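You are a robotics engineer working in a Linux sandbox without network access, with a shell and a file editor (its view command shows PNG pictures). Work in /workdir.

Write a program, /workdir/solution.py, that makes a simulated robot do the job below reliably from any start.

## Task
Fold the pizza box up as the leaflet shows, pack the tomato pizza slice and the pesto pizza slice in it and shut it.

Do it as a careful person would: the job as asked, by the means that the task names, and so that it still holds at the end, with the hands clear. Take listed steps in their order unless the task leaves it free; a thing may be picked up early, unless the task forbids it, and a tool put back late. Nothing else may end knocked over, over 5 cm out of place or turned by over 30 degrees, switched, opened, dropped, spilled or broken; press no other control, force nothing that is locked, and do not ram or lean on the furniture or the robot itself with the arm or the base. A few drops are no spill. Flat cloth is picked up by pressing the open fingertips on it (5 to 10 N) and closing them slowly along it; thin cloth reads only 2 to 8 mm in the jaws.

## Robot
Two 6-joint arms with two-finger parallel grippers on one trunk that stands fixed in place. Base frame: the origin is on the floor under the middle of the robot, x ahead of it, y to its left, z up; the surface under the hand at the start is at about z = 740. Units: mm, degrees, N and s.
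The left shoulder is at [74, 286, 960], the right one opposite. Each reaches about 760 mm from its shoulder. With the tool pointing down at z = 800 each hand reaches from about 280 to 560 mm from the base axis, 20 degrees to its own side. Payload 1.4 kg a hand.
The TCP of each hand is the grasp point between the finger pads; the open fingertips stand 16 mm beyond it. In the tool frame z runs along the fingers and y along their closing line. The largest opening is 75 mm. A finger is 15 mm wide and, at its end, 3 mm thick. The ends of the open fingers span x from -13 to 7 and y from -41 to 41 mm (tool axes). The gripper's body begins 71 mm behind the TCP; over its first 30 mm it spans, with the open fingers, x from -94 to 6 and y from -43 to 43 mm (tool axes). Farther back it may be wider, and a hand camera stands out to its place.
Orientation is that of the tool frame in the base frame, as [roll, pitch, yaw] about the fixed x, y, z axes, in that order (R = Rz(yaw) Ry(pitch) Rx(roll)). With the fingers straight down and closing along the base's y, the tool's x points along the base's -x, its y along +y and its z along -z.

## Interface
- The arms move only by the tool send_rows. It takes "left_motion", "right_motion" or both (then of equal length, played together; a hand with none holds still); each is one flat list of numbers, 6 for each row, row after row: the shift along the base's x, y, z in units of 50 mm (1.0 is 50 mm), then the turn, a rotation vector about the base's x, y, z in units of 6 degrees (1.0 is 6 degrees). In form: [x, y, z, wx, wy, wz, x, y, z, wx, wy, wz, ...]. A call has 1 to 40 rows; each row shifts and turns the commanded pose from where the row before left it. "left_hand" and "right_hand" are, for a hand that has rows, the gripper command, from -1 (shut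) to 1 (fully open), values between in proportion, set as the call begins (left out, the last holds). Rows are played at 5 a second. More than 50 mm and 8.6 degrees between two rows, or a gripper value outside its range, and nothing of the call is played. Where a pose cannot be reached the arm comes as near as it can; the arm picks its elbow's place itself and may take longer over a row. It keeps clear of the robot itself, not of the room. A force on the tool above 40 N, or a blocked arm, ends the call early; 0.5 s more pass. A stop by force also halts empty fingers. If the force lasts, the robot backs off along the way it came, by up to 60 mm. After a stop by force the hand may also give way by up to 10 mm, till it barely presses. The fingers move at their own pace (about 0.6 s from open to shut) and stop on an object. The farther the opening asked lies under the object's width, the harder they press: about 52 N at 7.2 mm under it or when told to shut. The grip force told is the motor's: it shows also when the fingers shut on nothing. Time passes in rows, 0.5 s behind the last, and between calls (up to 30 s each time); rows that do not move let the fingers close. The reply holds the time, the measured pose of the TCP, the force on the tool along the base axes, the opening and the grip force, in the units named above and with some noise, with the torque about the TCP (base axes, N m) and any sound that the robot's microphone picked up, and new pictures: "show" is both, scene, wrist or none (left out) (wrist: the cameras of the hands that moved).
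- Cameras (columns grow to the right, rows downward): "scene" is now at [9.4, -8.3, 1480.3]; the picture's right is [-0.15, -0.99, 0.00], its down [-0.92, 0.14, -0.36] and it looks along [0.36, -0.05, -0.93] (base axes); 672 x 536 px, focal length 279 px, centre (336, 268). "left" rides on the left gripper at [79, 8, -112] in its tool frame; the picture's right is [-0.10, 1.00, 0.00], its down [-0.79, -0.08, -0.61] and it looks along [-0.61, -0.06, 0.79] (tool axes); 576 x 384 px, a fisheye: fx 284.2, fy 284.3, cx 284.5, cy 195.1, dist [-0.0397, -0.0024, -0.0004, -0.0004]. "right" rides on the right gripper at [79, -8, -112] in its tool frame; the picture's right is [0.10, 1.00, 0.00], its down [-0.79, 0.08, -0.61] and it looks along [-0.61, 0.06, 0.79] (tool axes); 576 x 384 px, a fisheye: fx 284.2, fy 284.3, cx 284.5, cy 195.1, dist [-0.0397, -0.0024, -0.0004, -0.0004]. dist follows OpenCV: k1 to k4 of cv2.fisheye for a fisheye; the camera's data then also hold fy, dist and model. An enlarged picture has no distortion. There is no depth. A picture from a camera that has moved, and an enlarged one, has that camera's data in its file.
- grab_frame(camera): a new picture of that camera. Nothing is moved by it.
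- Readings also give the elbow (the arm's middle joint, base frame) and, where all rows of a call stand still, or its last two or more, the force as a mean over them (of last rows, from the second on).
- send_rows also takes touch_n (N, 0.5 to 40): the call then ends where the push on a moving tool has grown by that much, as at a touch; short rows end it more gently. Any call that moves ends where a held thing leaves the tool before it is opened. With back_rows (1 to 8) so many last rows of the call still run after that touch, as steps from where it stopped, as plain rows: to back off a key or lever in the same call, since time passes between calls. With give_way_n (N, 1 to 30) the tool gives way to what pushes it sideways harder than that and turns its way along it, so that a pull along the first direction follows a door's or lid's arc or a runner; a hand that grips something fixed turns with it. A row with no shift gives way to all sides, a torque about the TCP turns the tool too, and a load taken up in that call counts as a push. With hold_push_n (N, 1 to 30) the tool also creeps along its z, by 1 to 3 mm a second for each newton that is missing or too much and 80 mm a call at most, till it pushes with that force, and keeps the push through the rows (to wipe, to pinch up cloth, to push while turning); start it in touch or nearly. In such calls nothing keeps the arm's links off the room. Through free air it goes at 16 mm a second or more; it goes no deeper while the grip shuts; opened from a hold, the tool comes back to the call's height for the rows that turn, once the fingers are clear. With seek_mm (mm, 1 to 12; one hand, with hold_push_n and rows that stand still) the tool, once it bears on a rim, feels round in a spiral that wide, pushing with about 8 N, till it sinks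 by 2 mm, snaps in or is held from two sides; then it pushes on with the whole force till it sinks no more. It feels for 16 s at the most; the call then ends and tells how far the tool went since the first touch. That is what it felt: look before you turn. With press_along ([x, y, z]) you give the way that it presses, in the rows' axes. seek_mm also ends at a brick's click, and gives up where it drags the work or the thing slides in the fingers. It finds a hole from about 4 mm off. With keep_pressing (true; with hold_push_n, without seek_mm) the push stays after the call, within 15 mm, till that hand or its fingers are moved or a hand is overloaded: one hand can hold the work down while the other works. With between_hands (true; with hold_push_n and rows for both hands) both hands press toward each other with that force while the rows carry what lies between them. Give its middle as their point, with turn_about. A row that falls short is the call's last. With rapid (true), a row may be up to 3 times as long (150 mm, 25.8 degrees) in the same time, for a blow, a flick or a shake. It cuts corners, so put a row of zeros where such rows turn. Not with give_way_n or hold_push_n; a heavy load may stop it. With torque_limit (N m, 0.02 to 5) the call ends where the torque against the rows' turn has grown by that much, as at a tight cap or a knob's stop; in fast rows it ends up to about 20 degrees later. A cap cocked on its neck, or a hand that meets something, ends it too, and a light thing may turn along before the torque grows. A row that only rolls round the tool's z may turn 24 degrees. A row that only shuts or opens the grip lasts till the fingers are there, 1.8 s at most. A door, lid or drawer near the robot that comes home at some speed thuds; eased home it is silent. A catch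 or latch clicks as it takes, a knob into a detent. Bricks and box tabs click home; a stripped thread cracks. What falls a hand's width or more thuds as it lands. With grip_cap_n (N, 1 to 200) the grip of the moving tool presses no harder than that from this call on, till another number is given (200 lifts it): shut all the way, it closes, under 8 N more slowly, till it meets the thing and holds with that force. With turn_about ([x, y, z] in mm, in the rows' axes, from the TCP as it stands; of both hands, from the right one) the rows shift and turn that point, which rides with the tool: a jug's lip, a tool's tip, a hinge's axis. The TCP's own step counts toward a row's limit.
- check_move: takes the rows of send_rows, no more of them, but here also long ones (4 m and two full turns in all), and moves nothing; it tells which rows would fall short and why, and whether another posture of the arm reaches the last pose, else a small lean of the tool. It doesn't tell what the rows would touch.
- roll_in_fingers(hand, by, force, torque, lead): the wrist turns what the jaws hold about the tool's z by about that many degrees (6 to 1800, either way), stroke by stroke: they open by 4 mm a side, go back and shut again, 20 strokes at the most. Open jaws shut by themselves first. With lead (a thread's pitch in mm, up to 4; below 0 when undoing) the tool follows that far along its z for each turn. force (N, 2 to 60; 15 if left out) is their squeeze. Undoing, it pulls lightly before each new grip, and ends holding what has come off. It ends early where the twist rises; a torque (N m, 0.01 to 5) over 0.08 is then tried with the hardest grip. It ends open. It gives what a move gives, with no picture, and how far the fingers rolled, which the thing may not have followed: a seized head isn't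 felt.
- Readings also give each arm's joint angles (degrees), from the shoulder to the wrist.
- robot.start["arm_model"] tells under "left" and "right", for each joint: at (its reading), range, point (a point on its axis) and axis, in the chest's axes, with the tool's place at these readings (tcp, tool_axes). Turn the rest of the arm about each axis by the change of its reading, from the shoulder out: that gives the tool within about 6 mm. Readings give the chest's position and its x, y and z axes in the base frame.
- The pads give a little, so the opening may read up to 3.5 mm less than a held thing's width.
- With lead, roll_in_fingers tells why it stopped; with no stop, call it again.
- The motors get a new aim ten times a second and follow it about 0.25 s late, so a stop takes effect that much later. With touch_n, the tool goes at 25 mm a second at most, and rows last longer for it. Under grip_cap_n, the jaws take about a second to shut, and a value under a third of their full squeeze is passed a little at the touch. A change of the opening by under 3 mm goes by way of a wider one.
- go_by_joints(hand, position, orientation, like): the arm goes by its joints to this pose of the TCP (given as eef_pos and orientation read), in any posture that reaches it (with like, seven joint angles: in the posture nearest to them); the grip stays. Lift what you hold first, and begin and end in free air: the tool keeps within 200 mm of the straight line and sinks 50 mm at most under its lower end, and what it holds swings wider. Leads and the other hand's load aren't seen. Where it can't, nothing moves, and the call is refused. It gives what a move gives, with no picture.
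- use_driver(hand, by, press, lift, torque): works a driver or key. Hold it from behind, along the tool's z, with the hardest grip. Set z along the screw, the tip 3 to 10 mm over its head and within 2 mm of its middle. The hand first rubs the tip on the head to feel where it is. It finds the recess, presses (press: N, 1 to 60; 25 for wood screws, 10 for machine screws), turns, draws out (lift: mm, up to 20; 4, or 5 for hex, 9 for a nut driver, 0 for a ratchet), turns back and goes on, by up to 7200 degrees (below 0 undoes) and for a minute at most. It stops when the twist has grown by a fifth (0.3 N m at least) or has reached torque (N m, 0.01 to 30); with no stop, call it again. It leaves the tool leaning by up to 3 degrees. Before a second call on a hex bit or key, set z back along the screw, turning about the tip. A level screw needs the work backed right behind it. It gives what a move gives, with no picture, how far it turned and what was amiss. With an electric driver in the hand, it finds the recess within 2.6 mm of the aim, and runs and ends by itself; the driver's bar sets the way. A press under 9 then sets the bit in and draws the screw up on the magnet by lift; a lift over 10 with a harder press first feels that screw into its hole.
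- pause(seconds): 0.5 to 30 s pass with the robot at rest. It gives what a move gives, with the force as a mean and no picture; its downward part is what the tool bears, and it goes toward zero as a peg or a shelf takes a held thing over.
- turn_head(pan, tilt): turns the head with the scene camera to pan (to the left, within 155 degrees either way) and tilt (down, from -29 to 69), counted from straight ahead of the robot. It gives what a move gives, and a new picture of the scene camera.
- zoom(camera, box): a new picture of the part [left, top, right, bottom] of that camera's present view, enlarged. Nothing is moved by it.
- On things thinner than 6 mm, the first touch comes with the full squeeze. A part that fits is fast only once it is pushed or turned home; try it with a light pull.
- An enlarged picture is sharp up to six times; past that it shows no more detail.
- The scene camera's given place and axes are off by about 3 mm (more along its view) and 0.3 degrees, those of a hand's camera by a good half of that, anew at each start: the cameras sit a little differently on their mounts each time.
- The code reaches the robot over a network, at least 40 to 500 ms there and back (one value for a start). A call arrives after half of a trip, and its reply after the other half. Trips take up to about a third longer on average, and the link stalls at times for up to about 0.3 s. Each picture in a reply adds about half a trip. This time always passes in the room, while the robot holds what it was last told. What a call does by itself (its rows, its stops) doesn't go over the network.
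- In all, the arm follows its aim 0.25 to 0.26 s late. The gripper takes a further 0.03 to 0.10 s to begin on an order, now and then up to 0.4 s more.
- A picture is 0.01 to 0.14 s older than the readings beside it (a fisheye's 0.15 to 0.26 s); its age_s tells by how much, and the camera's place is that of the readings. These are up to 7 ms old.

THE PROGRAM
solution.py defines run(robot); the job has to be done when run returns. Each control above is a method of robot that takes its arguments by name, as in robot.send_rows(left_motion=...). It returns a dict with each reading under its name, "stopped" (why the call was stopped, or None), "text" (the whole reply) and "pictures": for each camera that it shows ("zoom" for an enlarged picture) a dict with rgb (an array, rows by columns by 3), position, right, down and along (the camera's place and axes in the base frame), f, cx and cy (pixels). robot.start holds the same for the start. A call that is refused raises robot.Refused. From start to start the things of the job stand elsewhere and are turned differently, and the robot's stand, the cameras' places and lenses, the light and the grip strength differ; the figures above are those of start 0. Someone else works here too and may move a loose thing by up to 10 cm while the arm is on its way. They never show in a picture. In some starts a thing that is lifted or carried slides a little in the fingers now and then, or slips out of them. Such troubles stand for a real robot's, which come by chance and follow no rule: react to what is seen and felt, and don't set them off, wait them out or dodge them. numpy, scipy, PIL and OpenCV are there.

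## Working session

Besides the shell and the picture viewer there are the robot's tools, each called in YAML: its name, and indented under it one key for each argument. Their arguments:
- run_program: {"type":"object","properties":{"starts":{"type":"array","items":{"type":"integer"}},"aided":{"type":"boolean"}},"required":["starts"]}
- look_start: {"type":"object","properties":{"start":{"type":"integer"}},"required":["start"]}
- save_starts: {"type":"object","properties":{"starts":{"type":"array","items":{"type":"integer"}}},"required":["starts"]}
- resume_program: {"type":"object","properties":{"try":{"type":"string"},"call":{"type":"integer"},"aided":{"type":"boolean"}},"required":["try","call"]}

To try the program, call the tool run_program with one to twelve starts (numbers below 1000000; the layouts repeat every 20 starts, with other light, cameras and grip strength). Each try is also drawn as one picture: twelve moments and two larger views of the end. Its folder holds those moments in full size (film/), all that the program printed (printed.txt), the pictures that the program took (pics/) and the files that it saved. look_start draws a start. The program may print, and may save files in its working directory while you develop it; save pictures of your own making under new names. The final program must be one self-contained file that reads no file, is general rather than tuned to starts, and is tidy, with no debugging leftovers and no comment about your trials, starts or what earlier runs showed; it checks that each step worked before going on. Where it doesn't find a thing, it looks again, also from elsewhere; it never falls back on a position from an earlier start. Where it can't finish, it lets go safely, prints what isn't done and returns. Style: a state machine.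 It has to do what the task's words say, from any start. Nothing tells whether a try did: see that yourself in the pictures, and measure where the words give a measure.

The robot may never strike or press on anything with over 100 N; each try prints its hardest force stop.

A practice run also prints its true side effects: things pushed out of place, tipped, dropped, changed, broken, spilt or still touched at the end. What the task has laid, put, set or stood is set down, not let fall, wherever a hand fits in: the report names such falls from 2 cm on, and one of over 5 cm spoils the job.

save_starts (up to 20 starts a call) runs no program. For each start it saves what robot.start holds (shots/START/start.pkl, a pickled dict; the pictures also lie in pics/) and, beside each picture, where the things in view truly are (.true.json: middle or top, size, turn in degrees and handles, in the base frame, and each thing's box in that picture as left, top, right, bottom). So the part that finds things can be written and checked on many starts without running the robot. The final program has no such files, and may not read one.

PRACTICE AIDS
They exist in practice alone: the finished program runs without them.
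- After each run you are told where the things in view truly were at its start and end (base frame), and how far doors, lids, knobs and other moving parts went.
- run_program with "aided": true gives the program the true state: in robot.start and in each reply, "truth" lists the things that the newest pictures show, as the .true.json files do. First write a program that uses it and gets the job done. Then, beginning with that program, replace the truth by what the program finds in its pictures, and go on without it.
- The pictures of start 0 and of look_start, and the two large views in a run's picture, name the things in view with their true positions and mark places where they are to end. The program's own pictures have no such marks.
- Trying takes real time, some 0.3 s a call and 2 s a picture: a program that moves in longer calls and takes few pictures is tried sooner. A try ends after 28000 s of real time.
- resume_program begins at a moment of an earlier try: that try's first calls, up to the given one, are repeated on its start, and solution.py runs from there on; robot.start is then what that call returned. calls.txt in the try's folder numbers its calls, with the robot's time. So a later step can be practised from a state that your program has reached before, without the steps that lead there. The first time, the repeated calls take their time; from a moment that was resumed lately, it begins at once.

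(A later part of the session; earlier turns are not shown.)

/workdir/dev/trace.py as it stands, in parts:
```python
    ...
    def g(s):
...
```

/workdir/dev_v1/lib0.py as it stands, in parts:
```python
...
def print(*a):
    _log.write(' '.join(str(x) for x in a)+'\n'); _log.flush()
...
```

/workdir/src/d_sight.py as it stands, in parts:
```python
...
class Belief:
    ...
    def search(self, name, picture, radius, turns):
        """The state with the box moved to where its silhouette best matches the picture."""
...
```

```bash
cd /workdir; cat > FR <<'EOF'
# FR run [k]: the k-th front roll in short
python3 - "$@" <<'PY'
import sys,re
run=sys.argv[1]; k=int(sys.argv[2]) if len(sys.argv)>2 else 0; last=int(sys.argv[3]) if len(sys.argv)>3 else 14
rolls=[];cur=None
for l in open('runs/%s/verb.txt'%run):
    if re.match(r'\d+ roll_front',l):
        if cur is None: cur=[]; rolls.append(cur)
        cur.append(l)
    elif re.match(r'\d+',l): cur=None
if k<len(rolls):
  print(run,k)
  for l in rolls[k][-last:]:
    m=re.search(r' r(\[.*?\]) w(\S+) g(\S+) F(\[.*?\])',l); a=dict(re.findall(r'(\S+)=(-?\d+)',l))
    print(' ',l.split()[0],re.sub(' +',' ',m[1]),'w',m[2],'g',m[3],re.sub(' +',' ',m[4]),'|',a.get('front',0),a.get('top',0),a.get('inner',0))
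PY
EOF
for r in 080_start47 080_start48 080_start44 080_start49 078_start41 078_start33 079_start45 078_start22; do sh FR $r 0 14; done
```

```text
080_start47 0
  274 [ 1 -74 39] w 35.7 g 0 [ 0 0 -6] | 91 80 11
  275 [ 1 -78 29] w 35.7 g 0 [ 0 -1 -7] | 90 95 11
  276 [ -1 -80 21] w 36.0 g 0 [ 0 -1 -8] | 91 98 27
  277 [ 1 -75 21] w 28.0 g 0 [ 0 0 -9] | 91 98 28
  278 [ 1 -75 -1] w 27.9 g 1 [ 0 -1 -8] | 90 98 50
  279 [ 1 -78 4] w 31.6 g 26 [0 0 0] | 81 23 108
  280 [ 0 -75 6] w 28.3 g 57 [ 0 -1 0] | 84 0 130
  281 [ 0 -75 6] w 28.3 g 57 [ 0 -1 1] | 84 0 130
  282 [ 0 -75 6] w 28.3 g 56 [ 0 -1 1] | 84 0 130
  283 [ 0 -75 6] w 28.3 g 56 [ 0 -1 1] | 84 0 130
  284 [ 1 -78 -2] w 26.2 g 54 [ 0 -1 -17] | 86 -3 136
  285 [ 1 -77 0] w 26.1 g 54 [ 0 -1 -7] | 86 -3 136
  286 [ 0 -78 2] w 26.1 g 54 [ 0 -1 0] | 86 -3 136
  287 [ 0 -77 3] w 65.8 g 0 [ 0 1 -2] | 52 14 81
080_start48 0
  212 [ -4 -82 51] w 36.2 g 0 [ 0 1 -2] | 91 44 10
  213 [ -4 -80 50] w 36.2 g 0 [ 0 1 -4] | 91 53 12
  214 [ -3 -77 41] w 36.2 g 0 [ 1 0 -5] | 91 75 14
  215 [ -2 -78 32] w 36.3 g 0 [ 0 0 -6] | 91 90 14
  216 [ -2 -80 24] w 36.3 g 0 [ 0 -1 -6] | 91 98 24
  217 [ -2 -77 23] w 28.1 g 0 [ 0 0 -8] | 91 98 26
  218 [ 0 -77 0] w 28.3 g 3 [ 0 -1 -8] | 90 98 49
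  219 [ 0 -78 3] w 25.4 g 36 [0 0 0] | 87 24 121
  220 [ -3 -81 4] w 8.1 g 53 [0 0 1] | 90 69 111
  221 [ -3 -82 3] w 9.2 g 9 [0 0 2] | 90 69 111
  222 [ -2 -85 -1] w 9.2 g 10 [ -1 -1 -16] | 90 73 107
  223 [ -2 -84 0] w 9.2 g 10 [ 0 0 -7] | 90 74 107
  224 [ -2 -85 1] w 18.3 g 0 [0 0 0] | 90 74 104
  225 [ -5 -97 4] w 65.6 g 0 [-1 2 -4] | 90 74 104
080_start44 0
  316 [ -3 -83 52] w 36.1 g 0 [ 1 1 -4] | 87 44 8
  317 [ -3 -77 46] w 36.3 g 1 [ 1 0 -6] | 91 58 10
  318 [ -2 -76 36] w 36.3 g 1 [ 0 -1 -4] | 91 87 10
  319 [ -2 -78 31] w 36.3 g 1 [ 1 -2 -6] | 90 96 12
  320 [ -2 -81 26] w 36.3 g 1 [ 1 -3 -9] | 91 98 24
  321 [ -2 -75 24] w 28.4 g 0 [ 1 -1 -7] | 91 98 27
  322 [ -4 -77 1] w 28.3 g 0 [ 0 -1 -8] | 88 92 65
  323 [ -1 -75 5] w 28.2 g 2 [ 0 -1 0] | 88 91 56
  324 [ -2 -78 7] w 8.5 g 45 [0 0 0] | 90 71 109
  325 [ -2 -78 6] w 9.3 g 12 [0 0 1] | 90 72 109
  326 [ -5 -82 0] w 9.3 g 12 [ 0 -1 -17] | 90 74 106
  327 [ -4 -80 2] w 9.3 g 12 [ 0 -1 -7] | 90 75 106
  328 [ -3 -81 3] w 18.1 g 0 [ 0 0 -1] | 90 75 103
  329 [ -5 -83 4] w 66.4 g 0 [ 0 1 -3] | 89 76 103
080_start49 0
  311 [ 1 -75 42] w 35.9 g 1 [ 0 -2 -4] | 90 74 12
  312 [ 2 -77 31] w 36.2 g 1 [ 0 -3 -4] | 90 93 13
  313 [ 1 -81 24] w 36.2 g 1 [ 0 -3 -5] | 90 98 21
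  314 [ 0 -75 23] w 28.8 g 2 [ 0 -1 -8] | 90 98 24
  315 [ -3 -77 0] w 31.4 g 0 [ 0 -1 -7] | 87 88 61
  316 [ 1 -75 4] w 28.3 g 2 [ 0 -1 1] | 87 88 61
  317 [ -1 -79 5] w 8.6 g 28 [0 0 1] | 90 69 111
  318 [ -1 -79 5] w 8.6 g 28 [0 0 1] | 90 69 111
  319 [ -1 -78 5] w 13.0 g 1 [ 0 -1 1] | 89 70 104
  320 [ -2 -79 4] w 8.6 g 28 [0 0 2] | 90 70 110
  321 [ -3 -84 0] w 8.6 g 28 [ -2 -1 -17] | 90 72 108
  322 [ -2 -83 1] w 8.6 g 27 [-1 0 -7] | 90 72 108
  323 [ -4 -85 1] w 17.7 g 0 [0 0 0] | 90 74 104
  324 [ -8 -96 4] w 65.2 g 0 [ 0 2 -4] | 90 74 104
078_start41 0
  363 [ -2 -75 44] w 36.1 g 0 [ 1 1 -7] | 91 62 15
  364 [ -3 -75 34] w 36.3 g 0 [ 1 1 -11] | 92 60 33
  365 [ -4 -76 27] w 36.0 g 0 [ 1 0 -14] | 92 52 58
  366 [ -3 -75 14] w 28.1 g 2 [ 1 0 -6] | 90 58 82
  367 [ 0 -78 -3] w 28.0 g 1 [ 0 -1 -7] | 87 58 88
  368 [ 1 -76 2] w 28.4 g 3 [0 0 0] | 87 56 88
  369 [ -2 -82 3] w 8.5 g 53 [0 0 1] | 91 56 123
  370 [ -2 -82 3] w 8.5 g 53 [0 0 1] | 91 57 122
  371 [ -2 -81 2] w 13.2 g 3 [0 0 1] | 90 51 121
  372 [ -2 -82 2] w 8.9 g 10 [0 0 1] | 91 58 121
  373 [ -2 -84 -4] w 8.8 g 10 [ 0 0 -20] | 91 60 119
  374 [ -2 -83 -2] w 8.8 g 9 [ 0 1 -10] | 91 60 119
  375 [ -1 -79 2] w 18.4 g 2 [ 0 0 -3] | 89 52 111
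  376 [ 1 -76 3] w 66.6 g 0 [ 0 1 -4] | 54 33 70
078_start33 0
  532 [ 3 -75 37] w 35.9 g 0 [-1 -2 -9] | 91 39 58
  533 [ 2 -77 31] w 36.2 g 1 [ -1 -2 -13] | 91 30 83
  534 [ 3 -74 27] w 28.2 g 1 [ -1 0 -10] | 91 34 89
  535 [ 3 -74 18] w 28.2 g 5 [ -1 0 -12] | 91 36 100
  536 [ 2 -74 10] w 27.8 g 3 [ 0 -1 -2] | 88 38 104
  537 [ 3 -76 6] w 27.7 g 2 [0 0 0] | 88 38 105
  538 [ 0 -81 4] w 8.2 g 58 [0 0 2] | 91 56 123
  539 [ 0 -81 4] w 8.2 g 57 [0 0 2] | 91 56 122
  540 [ 1 -80 5] w 13.6 g 3 [0 0 1] | 91 48 122
  541 [ 1 -80 6] w 9.0 g 12 [-1 0 1] | 91 58 121
  542 [ 2 -83 0] w 9.0 g 14 [ -2 -1 -17] | 91 60 119
  543 [ 1 -81 1] w 9.0 g 13 [-1 0 -7] | 91 60 119
  544 [ 0 -79 1] w 18.1 g 1 [ 0 -1 -1] | 89 53 113
  545 [ 1 -79 2] w 66.0 g 0 [-1 1 -2] | 52 34 71
079_start45 0
  337 [ 3 -77 53] w 36.2 g 0 [ 0 0 -4] | 91 52 8
  338 [ 5 -75 48] w 36.2 g 0 [ 0 -1 -4] | 91 63 11
  339 [ 3 -74 41] w 36.0 g 1 [ 0 -2 -4] | 90 78 12
  340 [ 3 -79 37] w 36.1 g 1 [ 0 -2 -7] | 86 86 12
  341 [ 3 -81 36] w 36.0 g 1 [ 0 -2 -12] | 83 89 12
  342 [ 2 -80 36] w 28.7 g 2 [ 0 1 -11] | 85 91 9
  343 [ 1 -79 35] w 28.7 g 2 [ 0 2 -19] | 86 91 8
  344 [ 1 -76 37] w 28.7 g 2 [ 1 2 -10] | 91 86 7
  345 [ 0 -81 39] w 0.0 g 45 [ 0 2 -11] | 91 87 0
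  346 [ 0 -81 40] w 8.1 g 1 [ 0 2 -10] | 91 86 3
  347 [ -3 -86 30] w 8.1 g 1 [ 0 2 -29] | 91 89 3
  348 [ -2 -82 36] w 8.1 g 2 [ 1 3 -20] | 91 89 3
  349 [ -1 -77 38] w 18.6 g 0 [ 1 2 -13] | 91 86 3
  350 [ -1 -78 38] w 65.8 g 0 [0 0 1] | 55 53 0
078_start22 0
  312 [ 1 -73 39] w 36.1 g 1 [ 0 -1 -5] | 91 80 14
  313 [ 1 -78 29] w 36.1 g 1 [ 0 -2 -5] | 89 96 14
  314 [ -1 -80 24] w 36.2 g 1 [ 0 -3 -7] | 89 98 22
  315 [ 0 -76 23] w 28.3 g 0 [ 0 -1 -7] | 89 98 27
  316 [ 0 -77 1] w 28.1 g 0 [ 0 -1 -7] | 89 97 53
  317 [ 0 -78 3] w 36.1 g 46 [0 0 1] | 71 17 97
  318 [ 0 -78 6] w 36.1 g 46 [0 0 0] | 69 18 98
  319 [ 0 -78 6] w 36.1 g 46 [0 0 1] | 69 18 98
  320 [ 0 -78 6] w 36.1 g 46 [0 0 1] | 68 18 98
  321 [ 0 -78 6] w 36.1 g 46 [0 0 1] | 68 18 98
  322 [ -4 -82 -1] w 36.1 g 45 [ -1 -1 -17] | 66 19 98
  323 [ -3 -81 1] w 36.1 g 46 [ 0 -1 -6] | 66 20 98
  324 [ -2 -80 2] w 36.1 g 46 [ 0 -1 1] | 66 20 98
  325 [ -3 -81 3] w 66.1 g 0 [ 0 1 -2] | 51 33 58
```

```bash
cd /workdir; cat src/f_motion.py; sed -n 225,245p runs/080_start46/calls.txt | cut -c1-260
```

```text
# --------------------------------------------------------------------------- moving

PARKED = {'left': Pose(down(35), vec(230, 500, 960)), 'right': Pose(down(-35), vec(230, -500, 960))}
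HEAD_VIEWS = ((0, 62), (-25, 60), (20, 62))
TABLE_HALVES = {'right': vec(440, -130, 0), 'left': vec(440, 130, 0)}


class Body:
    """Moves the hands through poses and keeps the belief up to date."""

    def __init__(self, robot):
        self.robot = robot
        self.arms = {hand: Arm(hand, robot.start) for hand in HANDS}
        pictures = {name: Picture(data) for name, data in robot.start['pictures'].items()}
        self.belief = Belief(self.arms, pictures)
        self.heard, self.caution, self.held = '', 0, None
        for hand, arm in self.arms.items():
            arm.lens_shift = find_lens_shift(pictures[hand], arm.reading, arm.width)

    @property
    def room(self):
        return self.belief.room

    def take(self, reply):
        for hand, arm in self.arms.items():
            before = arm.q
            arm.read(reply)
            moved = np.abs(arm.q - before)
            drift = min(0.07, 0.02 * moved.max()) + 0.003 * moved
            self.belief.loosen(OFFSETS[hand], np.r_[drift * vec(1, 1, 1, 2, 2, 2), 0, 0, 0])
        self.heard += ' '.join(re.findall(r'heard:.*', reply['text']))
        return reply

    def pause(self, seconds):
        if seconds:
            self.take(self.robot.pause(seconds=seconds))

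    def rows(self, hand, commands, step, angle):
        rows, last = [], self.arms[hand].command
        for goal in commands:
            count = max(1, math.ceil(np.linalg.norm(goal(-TIP) - last(-TIP)) / step),
                        math.ceil(np.linalg.norm(turn_vector(goal.R @ last.R.T)) / angle))
            rows += [between(last, goal, (i + 1) / count) for i in range(count)]
            last = goal
        return rows or [last]

    def send(self, plans, count, options):
        for hand, plan in plans.items():
            arm, rows = self.arms[hand], []
            for i in range(count):
                goal = plan[min(i, len(plan) - 1)]
                rows += [*(goal(-TIP) - arm.command(-TIP)) / 50, *turn_vector(goal.R @ arm.command.R.T) / 6]
                arm.command = goal
                if i < len(plan) - 1:
                    arm.follow(arm.chain.inverse(goal)[0])
            options[hand + '_motion'] = [float(v) for v in rows]
        return self.take(self.robot.send_rows(**options))

    def move(self, step=20, angle=6, still=0, widths=None, cap=None, show=None, **ways):
        """Plays each hand's list of poses in the base frame; widths are set as the move begins."""
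        plans = {hand: [self.arms[hand].command_for(pose, self.belief.chain(hand)) for pose in poses]
                 for hand, poses in ways.items()}
        options = {hand + '_hand': max(-1.0, min(1.0, float(2 * width / OPEN - 1)))
                   for hand, width in (widths or {}).items()}
        if cap:
            options['grip_cap_n'] = cap
        for _ in range(20):
            plans = {hand: self.rows(hand, plan, step + 0.01, angle + 0.01) for hand, plan in plans.items()}
            count = max(map(len, plans.values())) + still
            played = min(count, 40)
            reply = self.send(plans, played, dict(options, show=show) if show and played == count else options)
            options = {}
            if reply['stopped']:
                for hand, arm in self.arms.items():
                    plans.setdefault(hand, [arm.command])
                    arm.command, arm.adrift = arm.reading, True
                if 'left the tool' not in reply['stopped']:
                    raise Trouble('the arm stopped: %s' % reply['stopped'])
                played, step = int(re.search(r'\d+', reply['stopped']).group()) - 1, max(step, min(20, 1.4 * step))
            elif 'out of reach' in reply['text']:
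                for hand in plans:
                    self.arms[hand].command, self.arms[hand].adrift = self.arms[hand].reading, True
                self.caution += 6 * ("robot's body" in reply['text'])
                raise Trouble('the arm fell short of a pose')
            elif played == count:
                return reply
            plans = {hand: plan[played:] or plan[-1:] for hand, plan in plans.items()}
        raise Trouble('a move keeps being stopped')

    def do(self, hand, site, *poses, width=None, **options):
        """Moves one hand through poses given in a site's frame."""
        return self.move(widths=None if width is None else {hand: width},
                         **{hand: [placed(site, pose) for pose in poses]}, **options)

    def reach(self, site, tries=3, **ways):
        """Moves to poses, and then trims off what the joints' friction has left undone."""
        ways = {hand: [placed(site, pose._replace(push=0 * Z) if pose.push is None else pose) for pose in poses]
                for hand, poses in ways.items()}
        for attempt in range(tries):
            self.move(step=6, angle=3, **ways)
            ways = {hand: poses[-1:] for hand, poses in ways.items()}
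            misses = {hand: np.linalg.norm(pose.t - self.belief.tool(hand).t) for hand, (pose,) in ways.items()}
            if max(misses.values()) < 1.5 or attempt == tries - 1:
                return
            for hand, (pose,) in ways.items():
                arm = self.arms[hand]
                miss = self.belief.chain(hand).inverse(pose)[0] - arm.links()
                arm.trim = arm.trim + np.clip(miss, -2, 2) * (misses[hand] > 1)

    def here(self, hand, site=HOME):
        return Pose(*(site.inverse() * self.belief.tool(hand)))

    def press_down(self, hand, site, pose, force):
        """Sets the fingertips down gently at a pose and presses there."""
        self.do(hand, site, raised(pose, 9), step=12)
        self.do(hand, site, raised(pose, -2), pose._replace(push=-Z * force), step=5)

    def feasible(self, hand, pose):
        """The nearest pose within the joints' limits that keeps off the platform."""
        chain = self.belief.chain(hand)
        pose = chain.nearest(pose)
        command = self.arms[hand].chain.forward(chain.inverse(pose)[0])[0]
        return chain.nearest(Pose(pose.R, pose.t + X * max(0, self.caution - off_platform(command))))

    def lift_off(self, hand, height=55, **options):
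        self.arms[hand].trim, here = np.zeros(6), self.here(hand)
        heights = [z for z in (4, 14, 28) if z < height] + [height]
        return self.do(hand, HOME, *(self.feasible(hand, raised(here, z)) for z in heights), **options)

    def route(self, hand, goal, floor):
        """Poses from here to a goal, by the joints, over a floor and clear of tall things."""
        chain = self.belief.chain(hand)

        def cleared(pose):
            pose = chain.nearest(raised(pose, max(0, floor - pose.t[2])))
            while self.room and pose.t[0] > 280 and self.room.hits(Frame(pose.R, pose.t)(HAND)):
                pose = chain.nearest(Pose(pose.R, pose.t - 10 * X + 2 * Z))
            return self.feasible(hand, pose)

        ends = [cleared(self.belief.tool(hand)), cleared(goal)]
        first, last = (chain.inverse(p)[0] for p in ends)
        count = math.ceil(np.abs(last - first).max() / 8)
        way = [chain.forward(first + (last - first) * (i + 1) / count)[0] for i in range(count - 1)]
        return [pose for pose in [ends[0], *map(cleared, way), ends[1]] if chain.inverse(pose)[1] > 0] + [goal]

    def floor(self):
        """A height for the fingertips that clears the box."""
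        return self.belief.box.t[2] + max(60, self.belief.edges()[:, 2].max() + 30)

    def anchor(self, hand):
        """Sets a hand's command anew, since a stop leaves it known only roughly."""
        arm = self.arms[hand]
        with suppress(self.robot.Refused):
            self.take(self.robot.go_by_joints(
                hand=hand, position=arm.command(-TIP).tolist(), like=np.insert(arm.q, 2, 0).tolist(),
                orientation=Rotation.from_matrix(arm.command.R).as_euler('xyz', degrees=True).tolist()))
            arm.adrift = False

    def travel(self, hand, goal, floor=None, **options):
        """Takes a hand through free air to a pose."""
        if self.arms[hand].adrift:
            self.anchor(hand)
        return self.do(hand, HOME, *self.route(hand, goal, floor or self.floor()), step=40, angle=8, **options)

    def park(self, *hands):
        for hand in hands:
            if np.linalg.norm(self.here(hand).t - PARKED[hand].t) > 60:
                self.travel(hand, PARKED[hand], max(860, self.floor()))

    def views(self, zoom=False):
        """Pictures of the table from the head and then from each hand, for as long as they are wanted."""
        self.park(*HANDS)
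        for pan, tilt in HEAD_VIEWS:
            picture = Picture(self.take(self.robot.turn_head(pan=pan, tilt=tilt))['pictures']['scene'])
            if zoom:
                box = np.r_[picture.centre - picture.size / 4, picture.centre + picture.size / 4]
                picture = Picture(self.robot.zoom(camera='scene', box=box.astype(int).tolist())['pictures']['zoom'])
            yield 'scene', picture
        for hand, middle in TABLE_HALVES.items():
            yield hand, self.overlook(hand, middle)
            self.park(hand)

    def overlook(self, hand, place):
        """A hand's picture of a place on the table, from high up."""
        shoulder = self.arms[hand].chain.points[0] * (1, 1, 0)
        way = place * (1, 1, 0) - shoulder
        tip = shoulder + unit(way) * np.clip(np.linalg.norm(way) - 70, 280, 440) + 930 * Z
        pose = self.feasible(hand, Pose(down(bearing(*way[:2])), tip))
        return Picture(self.travel(hand, pose, max(900, self.floor()), still=2, show='wrist')['pictures'][hand])

    def look(self, hand, reply):
        """Takes in a hand's picture of the box; where that is unclear, an empty hand looks again from higher up."""
        start = self.here(hand)
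        for attempt, share in enumerate([0.6] if self.held else [0.8, 0.76, 0.72]):
            reply = self.rise(hand) if attempt else reply
            if self.belief.update(hand, Picture(reply['pictures'][hand]), share):
                return self.do(hand, HOME, self.feasible(hand, start)) if attempt else None
        raise Trouble('the %s camera does not show the box as expected' % hand)

    def rise(self, hand, **options):
        """Lifts a hand to where its camera sees most of the box, and takes a picture."""
        height = max(50, self.belief.box.t[2] + 105 - self.here(hand).t[2])
        return self.lift_off(hand, height, still=2, show='wrist', **options)

    def approach(self, hand, pose, width, floor=None):
        """Brings a hand to a pose in the box frame and looks whether the box is still there."""
        box = self.belief.box
        self.look(hand, self.travel(hand, placed(box, pose), floor, width=width, cap=200, still=2, show='wrist'))
        if apart(box, self.belief.box) > 45:
            raise Trouble('the box has been moved')

225 720.0 s send_rows
226 721.4 s send_rows
227 722.6 s send_rows
228 723.9 s send_rows
229 725.3 s send_rows
230 726.6 s send_rows
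231 728.0 s send_rows
232 729.3 s send_rows
233 730.9 s send_rows
234 733.2 s send_rows
235 736.6 s send_rows
236 739.0 s send_rows
237 740.7 s send_rows
238 742.5 s send_rows
239 744.2 s send_rows
240 751.4 s send_rows
241 754.0 s send_rows
242 756.1 s send_rows
243 757.5 s send_rows
244 760.0 s send_rows
245 762.5 s send_rows
```

```bash
cd /workdir; sh FR 080_start46 1 26; sh FR 080_start46 2 26;  sh FR 080_start46 3 12; sh FR 080_start47 1 26; sh FR 080_start47 2 12; sh FR 078_start22 1 26
```

```text
080_start46 1
  259 [ 0 -85 36] w 74.8 g 0 [0 0 0] | 52 18 79
  260 [ -1 -82 41] w 74.8 g 0 [0 0 0] | 52 18 79
  261 [ 0 -74 48] w 74.8 g 0 [0 0 1] | 57 18 79
  262 [ 0 -66 52] w 74.8 g 0 [0 2 0] | 70 18 79
  263 [ 1 -66 50] w 62.4 g 1 [0 2 1] | 82 18 79
  264 [ -1 -66 49] w 49.0 g 1 [1 2 1] | 90 18 79
  265 [ -2 -68 45] w 36.2 g 1 [1 3 0] | 91 18 79
  266 [ 0 -73 41] w 29.9 g 0 [0 3 1] | 91 18 79
  267 [ 0 -75 39] w 23.6 g 1 [0 3 0] | 91 22 79
  268 [ 0 -75 36] w 23.6 g 0 [ 0 2 -2] | 91 30 80
  269 [ 0 -75 32] w 23.6 g 1 [ 0 2 -4] | 90 36 89
  270 [ -1 -74 21] w 27.0 g 2 [ 0 2 -5] | 89 40 97
  271 [ -1 -78 10] w 28.4 g 1 [ 0 0 -4] | 86 43 104
  272 [ 1 -78 -1] w 28.6 g 5 [ 0 0 -7] | 85 34 107
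  273 [ 0 -77 2] w 28.6 g 5 [0 0 2] | 85 34 107
  274 [ 2 -77 4] w 23.6 g 53 [ 0 -1 3] | 89 5 137
  275 [ 1 -77 3] w 23.3 g 52 [ 0 -1 3] | 89 4 138
  276 [ 1 -77 3] w 23.5 g 51 [ 0 -1 3] | 89 4 138
  277 [ 1 -77 3] w 23.4 g 51 [ 0 -1 3] | 89 3 139
  278 [ 2 -80 -2] w 22.4 g 46 [ 0 -1 -17] | 90 4 141
  279 [ 1 -82 0] w 13.7 g 53 [ 0 0 -7] | 91 37 130
  280 [ 0 -81 2] w 18.4 g 1 [ 0 0 -1] | 89 46 117
  281 [ 2 -79 3] w 65.6 g 0 [ 0 0 -2] | 52 26 84
080_start46 2
  297 [ 0 -87 33] w 74.5 g 0 [0 0 1] | 52 26 84
  298 [ -1 -81 40] w 74.5 g 0 [ 0 -2 2] | 52 26 84
  299 [ 0 -75 48] w 74.6 g 0 [ 0 -1 2] | 55 26 84
  300 [ 1 -65 54] w 74.5 g 1 [0 0 2] | 72 26 84
  301 [ 0 -65 52] w 61.7 g 1 [0 0 2] | 81 26 84
  302 [ -2 -65 49] w 49.2 g 1 [0 0 3] | 87 26 84
  303 [ -2 -69 46] w 36.2 g 1 [0 1 2] | 88 26 84
  304 [ 2 -73 44] w 29.2 g 1 [0 0 2] | 90 26 84
  305 [ 2 -80 39] w 24.1 g 1 [0 1 1] | 81 26 84
  306 [ 2 -79 37] w 23.3 g 0 [0 1 0] | 82 30 88
  307 [ 1 -79 33] w 23.3 g 0 [ 0 1 -2] | 84 34 94
  308 [ 0 -77 23] w 26.9 g 0 [ 0 1 -3] | 84 37 102
  309 [ 1 -77 8] w 28.0 g 0 [ 0 -1 -1] | 86 38 107
  310 [ 2 -77 -1] w 28.0 g 1 [ 0 0 -7] | 85 38 106
  311 [ 1 -76 2] w 27.9 g 1 [0 0 2] | 85 37 106
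  312 [ 0 -80 5] w 8.3 g 45 [0 0 1] | 91 57 122
  313 [ -1 -81 3] w 8.9 g 9 [0 0 2] | 91 59 120
  314 [ 0 -84 -2] w 8.9 g 9 [ 0 0 -17] | 91 60 119
  315 [ 1 -83 0] w 8.9 g 9 [ 0 0 -6] | 91 60 119
  316 [ -1 -83 1] w 18.3 g 1 [0 0 1] | 90 54 117
  317 [ -1 -89 2] w 65.4 g 0 [ 0 1 -3] | 53 26 84
080_start46 3
  344 [ 0 -74 34] w 27.2 g 1 [ 0 3 -13] | 86 28 84
  345 [ -1 -80 33] w 28.4 g 1 [ 0 2 -11] | 74 34 91
  346 [ 0 -81 31] w 28.3 g 1 [ 0 3 -19] | 74 34 91
  347 [ -1 -80 33] w 28.4 g 2 [ 0 3 -10] | 74 35 91
  348 [ -1 -80 35] w 6.1 g 55 [ 0 2 -12] | 91 35 129
  349 [ -1 -79 36] w 8.4 g 10 [ 0 2 -10] | 90 33 120
  350 [ -3 -82 38] w 8.3 g 9 [ 1 3 -32] | 89 34 121
  351 [ -3 -83 31] w 8.0 g 9 [ 1 2 -27] | 90 35 122
  352 [ -4 -83 30] w 8.0 g 8 [ 1 2 -29] | 90 35 122
  353 [ -3 -81 33] w 8.0 g 9 [ 1 2 -19] | 90 35 122
  354 [ -2 -83 33] w 18.1 g 1 [ 1 2 -12] | 79 36 93
  355 [ -1 -80 32] w 66.5 g 0 [0 0 1] | 53 26 84
080_start47 1
  303 [ 0 -86 35] w 75.0 g 0 [ 0 1 -1] | 52 16 81
  304 [ 1 -80 41] w 75.0 g 0 [0 0 0] | 52 16 81
  305 [ 0 -73 46] w 75.1 g 0 [0 0 0] | 55 16 81
  306 [ 0 -67 49] w 75.1 g 0 [0 2 0] | 68 16 81
  307 [ 0 -66 48] w 62.2 g 1 [ 1 3 -1] | 80 16 81
  308 [ -1 -65 45] w 49.2 g 1 [0 3 0] | 89 16 81
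  309 [ -2 -68 41] w 36.1 g 1 [ 0 3 -1] | 89 16 81
  310 [ 0 -76 37] w 26.7 g 1 [0 2 0] | 88 21 83
  311 [ 0 -77 36] w 23.8 g 1 [ 0 3 -1] | 88 26 85
  312 [ 0 -75 34] w 23.8 g 1 [ 0 2 -3] | 90 30 86
  313 [ 1 -75 29] w 23.8 g 1 [ 0 2 -5] | 90 35 94
  314 [ -1 -73 20] w 27.3 g 2 [ 0 2 -6] | 88 38 100
  315 [ 1 -76 10] w 28.0 g 1 [ 0 0 -5] | 86 36 108
  316 [ 1 -77 -1] w 28.0 g 0 [ 0 0 -8] | 86 37 106
  317 [ 1 -76 3] w 28.1 g 2 [0 0 1] | 86 37 105
  318 [ 1 -77 3] w 23.7 g 57 [ 0 -1 2] | 90 5 137
  319 [ 1 -77 3] w 23.5 g 56 [ 0 -1 2] | 90 4 138
  320 [ 2 -77 3] w 23.3 g 54 [ 0 -1 2] | 90 4 139
  321 [ 2 -77 3] w 23.0 g 53 [ 0 -1 2] | 90 3 140
  322 [ 3 -81 -2] w 18.9 g 56 [ 0 -1 -17] | 91 18 137
  323 [ 0 -82 -1] w 11.5 g 27 [ 0 0 -7] | 91 47 126
  324 [ 1 -80 2] w 17.9 g 1 [ 0 0 -1] | 89 47 117
  325 [ 3 -78 2] w 65.6 g 0 [ 0 0 -2] | 53 25 84
080_start47 2
  352 [ -1 -72 20] w 27.1 g 2 [ 0 2 -6] | 89 36 101
  353 [ 0 -75 9] w 28.2 g 0 [ 0 0 -4] | 87 37 107
  354 [ 1 -75 -2] w 28.2 g 0 [ 0 0 -7] | 86 36 106
  355 [ 1 -75 2] w 28.3 g 2 [0 0 1] | 86 36 106
  356 [ 2 -77 1] w 23.3 g 54 [0 0 1] | 90 8 135
  357 [ 2 -76 2] w 23.1 g 53 [0 0 2] | 90 8 136
  358 [ 3 -76 1] w 22.9 g 52 [ 0 -1 2] | 90 8 136
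  359 [ 3 -76 1] w 23.0 g 52 [ 0 -1 2] | 90 7 137
  360 [ 0 -83 -4] w 10.1 g 21 [ -1 -1 -17] | 91 55 122
  361 [ 0 -82 -2] w 9.4 g 12 [ 0 0 -7] | 91 57 121
  362 [ 2 -79 2] w 18.0 g 1 [ 0 0 -1] | 89 49 115
  363 [ 3 -76 3] w 65.7 g 0 [ 0 0 -1] | 56 25 84
078_start22 1
  347 [ 4 -88 34] w 74.9 g 0 [ 0 1 -1] | 51 33 58
  348 [ -1 -86 34] w 74.9 g 0 [-1 0 0] | 51 33 58
  349 [ 0 -74 44] w 74.9 g 0 [-1 1 -1] | 52 33 58
  350 [ 1 -68 46] w 74.9 g 0 [ 0 2 -1] | 62 33 58
  351 [ 1 -68 45] w 62.3 g 1 [ 0 3 -1] | 72 33 58
  352 [ -1 -68 42] w 49.2 g 1 [ 0 3 -1] | 81 33 58
  353 [ -1 -69 40] w 36.5 g 1 [0 4 0] | 89 34 58
  354 [ 2 -73 37] w 29.6 g 1 [0 3 0] | 90 37 58
  355 [ 2 -76 35] w 24.1 g 1 [ 0 2 -1] | 90 46 61
  356 [ 2 -76 34] w 23.6 g 0 [ 0 1 -1] | 90 52 62
  357 [ 2 -76 31] w 23.6 g 1 [ 0 0 -2] | 90 58 67
  358 [ 1 -76 22] w 26.7 g 0 [ 0 0 -3] | 85 65 74
  359 [ 2 -79 8] w 27.8 g 1 [ 0 0 -3] | 86 66 82
  360 [ 3 -78 -1] w 28.0 g 0 [-1 0 -7] | 86 66 82
  361 [ 3 -77 2] w 28.1 g 2 [0 0 1] | 86 65 82
  362 [ 2 -81 4] w 8.3 g 56 [0 0 0] | 90 69 111
  363 [ 2 -81 3] w 9.2 g 10 [0 0 1] | 90 69 111
  364 [ 1 -84 -2] w 9.2 g 10 [ -1 -1 -16] | 90 72 108
  365 [ 1 -83 -1] w 9.2 g 10 [-1 -1 -6] | 90 72 108
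  366 [ 0 -85 1] w 18.0 g 0 [ 0 -1 1] | 90 72 106
  367 [ -2 -91 2] w 65.3 g 0 [ 0 1 -2] | 90 72 106
```

```bash
cd /workdir; python3 - <<'PY'
import re,glob
for d in sorted(glob.glob('runs/07[5-9]_*')+glob.glob('runs/080_*'),key=lambda d:(int(d.split('start')[1])%20,d)):
    rolls=[];cur=None
    try: L=open(d+'/verb.txt').readlines()
    except: continue
    for l in L:
        if re.match(r'\d+ roll_front',l):
            if cur is None: cur=[]; rolls.append(cur)
            cur.append(l)
        elif re.match(r'\d+',l): cur=None
    if not rolls: continue
    R=[]
    for l in rolls[0]:
        m=re.search(r' r\[(.*?)\] w(\S+) g(\S+) F',l); a=dict(re.findall(r'(\S+)=(-?\d+)',l))
        if m: R.append((int(m[1].split()[2]),float(m[2]),int(m[3]),int(a.get('front',0)),int(a.get('top',0)),int(a.get('inner',0))))
    if len(R)<19: continue
    print(d[5:],' '.join('z%d w%.0f g%d %d/%d/%d;'%r for r in R[14:18]),'end %d/%d/%d'%R[-1][3:])
PY
```

```text
077_start20 z19 w29 g6 91/98/32; z1 w28 g2 90/98/50; z3 w28 g3 90/97/50; z5 w8 g52 90/70/110; end 89/77/102
080_start40 z21 w29 g6 91/98/21; z-3 w28 g2 90/98/50; z2 w29 g3 90/97/50; z3 w8 g51 90/69/111; end 89/80/99
077_start21 z21 w29 g4 88/98/20; z-4 w29 g6 88/97/49; z0 w29 g6 88/97/49; z2 w9 g53 90/70/110; end 89/77/102
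078_start41 z14 w28 g2 90/58/82; z-3 w28 g1 87/58/88; z2 w28 g3 87/56/88; z3 w8 g53 91/56/123; end 54/33/70
079_start41 z22 w29 g6 91/98/20; z-2 w28 g1 90/98/49; z2 w28 g3 90/97/49; z2 w8 g31 90/69/111; end 89/80/99
078_start22 z23 w28 g0 89/98/27; z1 w28 g0 89/97/53; z3 w36 g46 71/17/97; z6 w36 g46 69/18/98; end 51/33/58
080_start42 z18 w30 g2 91/97/35; z10 w26 g4 90/98/51; z1 w28 g1 88/97/52; z5 w28 g3 88/97/51; end 89/76/102
077_start23 z21 w26 g6 88/98/36; z20 w28 g1 88/98/33; z-1 w28 g2 88/98/50; z2 w28 g3 88/98/50; end 89/78/101
077_start24 z24 w29 g4 87/98/25; z1 w28 g3 88/98/50; z4 w28 g4 88/97/50; z7 w8 g57 90/69/111; end 89/76/102
078_start24 z24 w29 g0 87/98/27; z1 w29 g1 88/98/50; z5 w29 g3 88/97/50; z6 w8 g57 90/68/112; end 89/77/102
080_start44 z24 w28 g0 91/98/27; z1 w28 g0 88/92/65; z5 w28 g2 88/91/56; z7 w8 g45 90/71/109; end 89/76/103
077_start25 z23 w28 g0 91/98/30; z3 w28 g3 90/98/50; z5 w28 g2 89/97/50; z7 w9 g33 90/69/111; end 52/55/64
079_start45 z36 w29 g2 85/91/9; z35 w29 g2 86/91/8; z37 w29 g2 91/86/7; z39 w0 g45 91/87/0; end 55/53/0
078_start26 z22 w28 g0 91/98/27; z0 w28 g1 90/98/50; z3 w28 g2 90/97/51; z4 w8 g36 90/69/111; end 89/80/99
080_start46 z22 w29 g5 91/98/21; z-1 w28 g2 90/98/49; z3 w30 g21 81/7/122; z6 w30 g52 81/3/125; end 54/16/79
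078_start27 z20 w29 g4 91/98/24; z-2 w28 g2 90/98/50; z2 w28 g4 90/97/50; z2 w8 g59 90/70/111; end 89/77/102
079_start27 z24 w28 g2 91/99/16; z-1 w28 g2 90/98/49; z3 w29 g3 90/98/49; z4 w8 g59 90/67/113; end 89/76/103
080_start47 z21 w28 g0 91/98/28; z-1 w28 g1 90/98/50; z4 w32 g26 81/23/108; z6 w28 g57 84/0/130; end 52/14/81
078_start28 z24 w28 g0 91/98/23; z0 w28 g2 90/98/50; z3 w28 g3 90/97/50; z4 w8 g55 90/70/110; end 89/78/101
080_start48 z23 w28 g0 91/98/26; z0 w28 g3 90/98/49; z3 w25 g36 87/24/121; z4 w8 g53 90/69/111; end 90/74/104
077_start29 z29 w29 g7 82/90/27; z-1 w28 g0 88/98/56; z4 w29 g15 84/45/98; z2 w8 g56 90/69/112; end 90/75/104
079_start49 z27 w29 g5 88/98/18; z0 w28 g0 88/97/52; z3 w28 g3 88/97/50; z3 w8 g57 90/70/110; end 89/77/102
080_start49 z23 w29 g2 90/98/24; z0 w31 g0 87/88/61; z4 w28 g2 87/88/61; z5 w9 g28 90/69/111; end 90/74/104
077_start30 z17 w27 g6 90/98/34; z18 w31 g1 90/97/31; z20 w28 g3 90/97/30; z20 w28 g3 90/97/30; end 87/97/30
078_start30 z24 w29 g5 91/98/15; z-2 w30 g15 89/97/46; z1 w30 g14 89/97/46; z2 w8 g56 90/71/109; end 89/77/101
080_start50 z23 w29 g4 89/98/23; z-1 w28 g2 89/97/50; z2 w28 g3 87/87/61; z3 w8 g31 90/68/112; end 89/76/103
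077_start31 z24 w28 g3 91/98/16; z-2 w29 g9 90/97/48; z2 w29 g9 89/97/49; z4 w9 g40 90/71/110; end 89/77/101
079_start51 z24 w29 g5 91/98/20; z-1 w28 g2 90/98/49; z3 w29 g4 90/97/49; z3 w8 g51 90/69/111; end 89/77/102
078_start32 z20 w29 g1 91/98/32; z0 w29 g0 90/97/51; z5 w28 g2 88/97/51; z6 w9 g22 90/70/110; end 89/75/103
080_start52 z24 w28 g0 91/98/20; z-1 w30 g8 90/98/47; z2 w29 g6 90/97/48; z4 w8 g41 90/71/110; end 89/80/99
078_start33 z27 w28 g1 91/34/89; z18 w28 g5 91/36/100; z10 w28 g3 88/38/104; z6 w28 g2 88/38/105; end 52/34/71
079_start33 z21 w28 g0 87/98/30; z-1 w28 g2 88/98/51; z2 w28 g4 88/97/50; z2 w8 g48 90/71/110; end 89/79/100
079_start53 z16 w28 g1 88/98/45; z3 w28 g2 88/98/51; z6 w28 g3 88/97/51; z6 w9 g30 90/70/110; end 89/79/100
075_start14 z9 w33 g54 71/15/110; z10 w33 g54 71/15/110; z10 w33 g54 70/15/110; z11 w33 g54 70/15/110; end 52/30/67
078_start34 z20 w28 g1 91/98/28; z0 w28 g2 90/98/50; z2 w28 g3 90/97/50; z4 w9 g31 90/70/111; end 89/81/98
080_start54 z19 w28 g3 91/98/31; z18 w29 g4 91/98/36; z4 w28 g4 90/98/49; z3 w28 g2 90/98/50; end 89/79/100
078_start35 z19 w28 g7 91/98/31; z22 w30 g6 91/98/28; z-1 w29 g1 88/96/52; z2 w28 g3 88/96/52; end 89/77/101
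077_start36 z20 w28 g1 91/98/25; z-2 w28 g0 88/94/62; z3 w28 g4 88/93/55; z4 w8 g36 90/70/110; end 90/74/104
079_start56 z25 w28 g0 91/98/18; z0 w31 g20 88/95/47; z2 w31 g19 87/94/48; z3 w8 g38 90/70/110; end 89/80/99
077_start37 z23 w29 g7 91/98/23; z-1 w28 g2 90/98/50; z5 w31 g2 87/86/58; z5 w9 g29 90/68/112; end 52/55/66
079_start57 z21 w28 g0 91/98/27; z0 w29 g1 90/98/50; z3 w28 g3 90/97/50; z5 w8 g56 90/69/112; end 89/76/102
078_start38 z25 w28 g0 91/98/18; z0 w30 g20 90/97/46; z3 w29 g18 89/97/47; z5 w8 g60 90/69/111; end 90/75/104
080_start58 z21 w28 g0 87/98/26; z-3 w29 g8 88/97/49; z1 w29 g8 88/97/49; z3 w8 g45 90/70/110; end 89/80/99
077_start39 z25 w36 g1 90/98/16; z22 w28 g1 90/98/23; z-1 w28 g2 90/98/50; z3 w28 g3 90/97/50; end 90/70/108
080_start59 z24 w28 g0 91/98/21; z0 w30 g16 88/96/48; z3 w29 g14 88/97/48; z4 w8 g52 90/71/110; end 89/76/102
```

```bash
cd /workdir; cat src/a_geometry.py | sed -n 1,100p; cat src/c_arm.py; cat /tmp/e1.py
```

```text
"""Folds a pizza box from its flat blank, packs two slices in it and shuts it.

Units are mm, degrees and N. The box frame has its origin on the table under the
middle of the box's floor, +y toward the lid and +z up.
"""
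import cmath
import copy
import math
import re
from collections import Counter, namedtuple
from contextlib import suppress

import cv2
import numpy as np
from scipy.spatial.transform import Rotation


class Trouble(Exception):
    """A step did not go as planned."""


# --------------------------------------------------------------------------- geometry

X, Y, Z = np.eye(3)
HANDS = ('left', 'right')


def sin(degrees):
    return math.sin(math.radians(degrees))


def cos(degrees):
    return math.cos(math.radians(degrees))


def bearing(x, y):
    return math.degrees(math.atan2(y, x))


def wrap(degrees):
    return (degrees + 180) % 360 - 180


def vec(*values):
    return np.array(values, float)


def unit(v):
    return v / (np.linalg.norm(v, axis=-1, keepdims=True) + 1e-12)


def turn(axis, degrees):
    """Matrix of a turn about a unit axis."""
    x, y, z = axis
    k = np.array([[0, -z, y], [z, 0, -x], [-y, x, 0]])
    return np.eye(3) + sin(degrees) * k + (1 - cos(degrees)) * k @ k


def turn_vector(matrix):
    return np.degrees(Rotation.from_matrix(matrix).as_rotvec())


def turn_matrix(vector):
    return Rotation.from_rotvec(np.radians(vector)).as_matrix()


class Frame(namedtuple('Frame', 'R t')):
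    """A rigid placement: maps local points to its parent's frame."""

    def __call__(self, points):
        return np.asarray(points, float) @ self.R.T + self.t

    def __mul__(self, other):
        return Frame(self.R @ other.R, self(other.t))

    def inverse(self):
        return Frame(self.R.T, -self.t @ self.R)


def flat(x, y, yaw, z=0.0):
    return Frame(turn(Z, yaw), vec(x, y, z))


def swing(point, axis, degrees):
    """A turn about the line through a point."""
    R = turn(axis, degrees)
    return Frame(R, point - R @ point)


def between(a, b, share):
    return Frame(turn_matrix(turn_vector(b.R @ a.R.T) * share) @ a.R, a.t + (b.t - a.t) * share)


def apart(a, b):
    """Distance between two places on the table, with 2 mm for each degree."""
    return math.hypot(*(a.t - b.t)[:2], 2 * bearing(*(a.R.T @ b.R)[:2, 0]))


HOME = flat(0, 0, 0)

# --------------------------------------------------------------------------- the arms

TIP = vec(0, 0, 16)
OPEN = 75.0
JOINTS = [0, 1, 3, 4, 5, 6]
STIFFNESS = vec(80, 80, 80, 10, 10, 10)
PLAY = vec(0.33, 0.15, 0.12, 0.1, 0.22, 0.5)
DRAG = vec(0.16, 0.35, 0.25, 0.15, 0.2, 0.2)
SAG = vec(0, 0.06, 0.25, 0.5, 0.5, 1.5)
MOST_GIVE = 130
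USUAL = vec(0, 20, 95, 65, 90, 0)
ERRORS = vec(0.45, 0.7, 0.8, 3, 1.3, 2.6, 2.5, 2.5, 2.5)
HAND = np.array([(x, side * y, z) for side in (-1, 1) for x, y, z in (
    (0, 41, 0), (-25, 45, -25), (6, 43, -87), (-45, 43, -87), (-94, 43, -87), (-94, 43, -117),
    (95, 22, -112), (95, 22, -150), (0, 40, -182), (-85, 40, -182))], float)
FINGERS = HAND[:, 2] > -50
GRIPPER = (HAND[:, 2] > -120) & (HAND[:, 0] < 50)

Pose = namedtuple('Pose', 'R t push at', defaults=(None, vec(0, 0, 0)))
Pose.__doc__ = """Tool axes, the middle between the fingertips, and a push made at a tool point."""


def placed(frame, pose):
    push = None if pose.push is None else frame.R @ pose.push
    return Pose(frame.R @ pose.R, frame(pose.t), push, pose.at)


def raised(pose, height):
    return Pose(pose.R, pose.t + Z * height)


def drawn_back(pose, distance):
    return Pose(pose.R, pose.t - pose.R @ Z * distance)


def off_platform(tool):
    """How far a hand keeps from the platform that carries the robot's trunk."""
    points = Frame(tool.R, tool.t)(HAND)
    return np.maximum(points[:, 0] - np.where(GRIPPER, 190, 165), points[:, 2] - np.where(GRIPPER, 905, 870)).min()


def down(yaw, lean=0):
    """Tool axes with the fingers down, closing along y at yaw 0, the wrist leaning toward +y."""
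    return turn(-X, lean) @ turn(Z, yaw) @ np.diag([-1.0, 1, -1])


class Chain:
    """Kinematics of one arm, from the base frame to the middle between the fingertips."""

    def __init__(self, model, chest):
        self.zero = np.array(model['at'])[JOINTS]
        self.limits = np.array(model['range'])[JOINTS]
        self.axes = unit(np.array(model['axis'])[JOINTS]) @ chest.R.T
        self.points = chest(np.array(model['point'])[JOINTS])
        u, _, v = np.linalg.svd(np.array(model['tool_axes']).T)
        self.tool = chest * Frame(u @ v, model['tcp'] + u @ v @ TIP)
        roll = self.axes[5]
        self.wrist = self.points[5] + roll * ((self.points[4] - self.points[5]) @ roll)
        self.wrist_in_tool = self.tool.inverse()(self.wrist)
        self.ahead = np.cross(self.axes[1], Z)
        self.upright = np.cross(self.axes[4], self.axes[1])

    def usual_errors(self):
        """Mean and covariance of the joints' zero errors and of a shift that offsets them in the usual posture."""
        tool, axes, points = self.forward(USUAL)
        spread = np.eye(9)
        spread[6:, :6] = -np.radians(np.cross(axes, tool(-TIP) - points)).T
        return np.r_[np.zeros(6), spread[6:, :6] @ self.sag(USUAL) - 1.5 * Z], spread * ERRORS ** 2 @ spread.T

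    def corrected(self, errors):
        """The arm as it truly is, given its errors."""
        chain, shift = copy.copy(self), errors[6:]
        chain.zero, chain.points, chain.wrist = self.zero - errors[:6], self.points + shift, self.wrist + shift
        chain.tool = Frame(self.tool.R, self.tool.t + shift)
        return chain

    def forward(self, q):
        """The tool's frame, and each joint's axis and a point on it."""
        frame, axes, points = HOME, [], []
        for axis, point, angle in zip(self.axes, self.points, q - self.zero):
            axes.append(frame.R @ axis)
            points.append(frame(point))
            frame = frame * swing(point, axis, angle)
        return frame * self.tool, np.array(axes), np.array(points)

    def inverse(self, pose):
        """Joint angles for a pose, and their least margin to a limit (below 0: out of reach)."""
        def planar(v):
            return complex(v @ self.ahead, v[2])

        def angle(c):
            return math.degrees(cmath.phase(c))

        origin, pitch_axis, roll_axis = self.points[0], self.axes[1], self.axes[5]
        wrist = pose.t + pose.R @ self.wrist_in_tool - origin
        pan = wrap(bearing(*self.ahead[:2]) - bearing(*wrist[:2]))
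        back = turn(Z, pan)
        R = back @ pose.R @ self.tool.R.T
        spindle = R @ roll_axis
        sway = math.degrees(math.asin(roll_axis @ pitch_axis)
                            - math.asin(max(-1, min(1, spindle @ pitch_axis))))
        pitch = angle(planar(self.upright) / (planar(spindle) + 1e-9))
        rest = (turn(pitch_axis, pitch) @ turn(self.axes[4], sway)).T @ R @ self.axes[4]
        roll = bearing(rest @ self.axes[4], rest @ np.cross(roll_axis, self.axes[4]))
        shoulder, elbow, fore, centre = (planar(p - origin) for p in (*self.points[1:4], self.wrist))
        goal = planar(back @ wrist) - (centre - fore) * cmath.rect(1, -math.radians(pitch)) - shoulder
        upper, lower = elbow - shoulder, fore - elbow
        bend = (abs(goal) ** 2 - abs(upper) ** 2 - abs(lower) ** 2) / (2 * abs(upper) * abs(lower))
        flex = math.degrees(math.acos(max(-1, min(0.95, bend)))) + angle(lower / upper)
        lift = angle((upper + lower * cmath.rect(1, -math.radians(flex))) / goal)
        middle = self.limits.mean(1)
        change = vec(-pan * self.axes[0, 2], lift, flex, pitch - lift - flex, sway, roll)
        q = middle + wrap(self.zero + change - middle)
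        return q, min(self.margin(q), (0.96 - bend) * 60)

    def margin(self, q):
        return np.minimum(q - self.limits[:, 0], self.limits[:, 1] - q).min()

    def nearest(self, pose):
        """A pose turned as little as the joints' limits demand, and moved only if that is not enough."""
        for _ in range(8):
            q, margin = self.inverse(pose)
            if margin > 2:
                return pose
            tool = self.forward(np.clip(q, *(self.limits + (5, -5)).T))[0]
            pose = Pose(tool.R, pose.t)
        return Pose(*tool)

    def give(self, q, pose):
        """How far the joints trail their command under a pose's push, and the tool with them."""
        tool, axes, points = self.forward(q)
        angles = np.degrees(np.cross(axes, tool(pose.at) - points) @ pose.push / 1000 / STIFFNESS)
        return angles, np.linalg.norm(self.forward(q + angles)[0](-TIP) - tool(-TIP))

    def sag(self, q):
        """How far the links hang below what the motors read."""
        tool, axes, points = self.forward(q)
        weights = (((points[1] + points[2]) / 2, 15, 1), ((points[2] + points[3]) / 2, 10, 2),
                   (points[4], 4, 3), (tool((-20, 0, -126)), 9, 5))
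        load = sum(-np.cross(axes, centre - points)[:, 2] * weight * (np.arange(6) <= link)
                   for centre, weight, link in weights)
        return SAG * load / 1000


class Arm:
    """What is known of one arm: its readings, its last command and the slack in its joints."""

    def __init__(self, name, start):
        self.name = name
        self.chain = Chain(start['arm_model'][name], Frame(np.eye(3), vec(0, 0, start['chest position'][2])))
        self.q = np.array(start[name + '_joint angles'])[JOINTS]
        self.slack = np.zeros(6)
        self.lead, self.trim, self.aimed = np.zeros(6), np.zeros(6), self.q
        self.lens_shift = np.zeros(3)
        self.read(start)
        self.command, self.adrift = self.reading, False

    def read(self, reply):
        R = Rotation.from_euler('xyz', reply[self.name + '_orientation'], degrees=True).as_matrix()
        self.reading = Frame(R, reply[self.name + '_eef_pos'] + R @ TIP)
        self.width = reply[self.name + '_grip_width']
        self.squeeze = reply[self.name + '_grasp_force']
        self.follow(self.chain.inverse(self.reading)[0])

    def follow(self, q):
        """The links trail the motors within the joints' play."""
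        self.slack = np.clip(self.slack - (q - self.q), -PLAY, PLAY)
        self.q = q

    def links(self):
        return self.q + self.slack + self.chain.sag(self.q)

    def command_for(self, pose, true_chain):
        """The command that brings the true tool to a pose, through slack, drag and softness."""
        q, margin = true_chain.inverse(pose)
        if margin < 0:
            raise Trouble('a pose of the %s hand is out of reach' % self.name)
        q = q - self.chain.sag(q) + self.trim
        if pose.push is None:
            extra = self.lead = np.clip(self.lead + 4 * (q - self.aimed), -PLAY - DRAG, PLAY + DRAG)
        else:
            extra, distance = true_chain.give(q, pose)
            extra, self.lead = extra * min(1, MOST_GIVE / (distance + 1e-9)), np.zeros(6)
        self.aimed = q
        return self.chain.forward(np.clip(q + extra, *(self.chain.limits + (1, -1)).T))[0]

    def pushing(self):
        """The force that the fingertips exert, from how far the joints trail their command."""
        tool, axes, points = self.chain.forward(self.q)
        weight = 1 / (DRAG * STIFFNESS)
        levers = np.cross(axes, tool.t - points) / 1000
        torques = np.radians(self.chain.inverse(self.command)[0] - self.q) * STIFFNESS
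        return np.linalg.lstsq(levers * weight[:, None], torques * weight, rcond=None)[0]
import re
def sub(f,a,b,n=1):
    p='/workdir/src/'+f; s=open(p).read(); assert s.count(a)>=1,(f,a); assert n==0 or s.count(a)==n,(f,a,s.count(a)); open(p,'w').write(s.replace(a,b))
```

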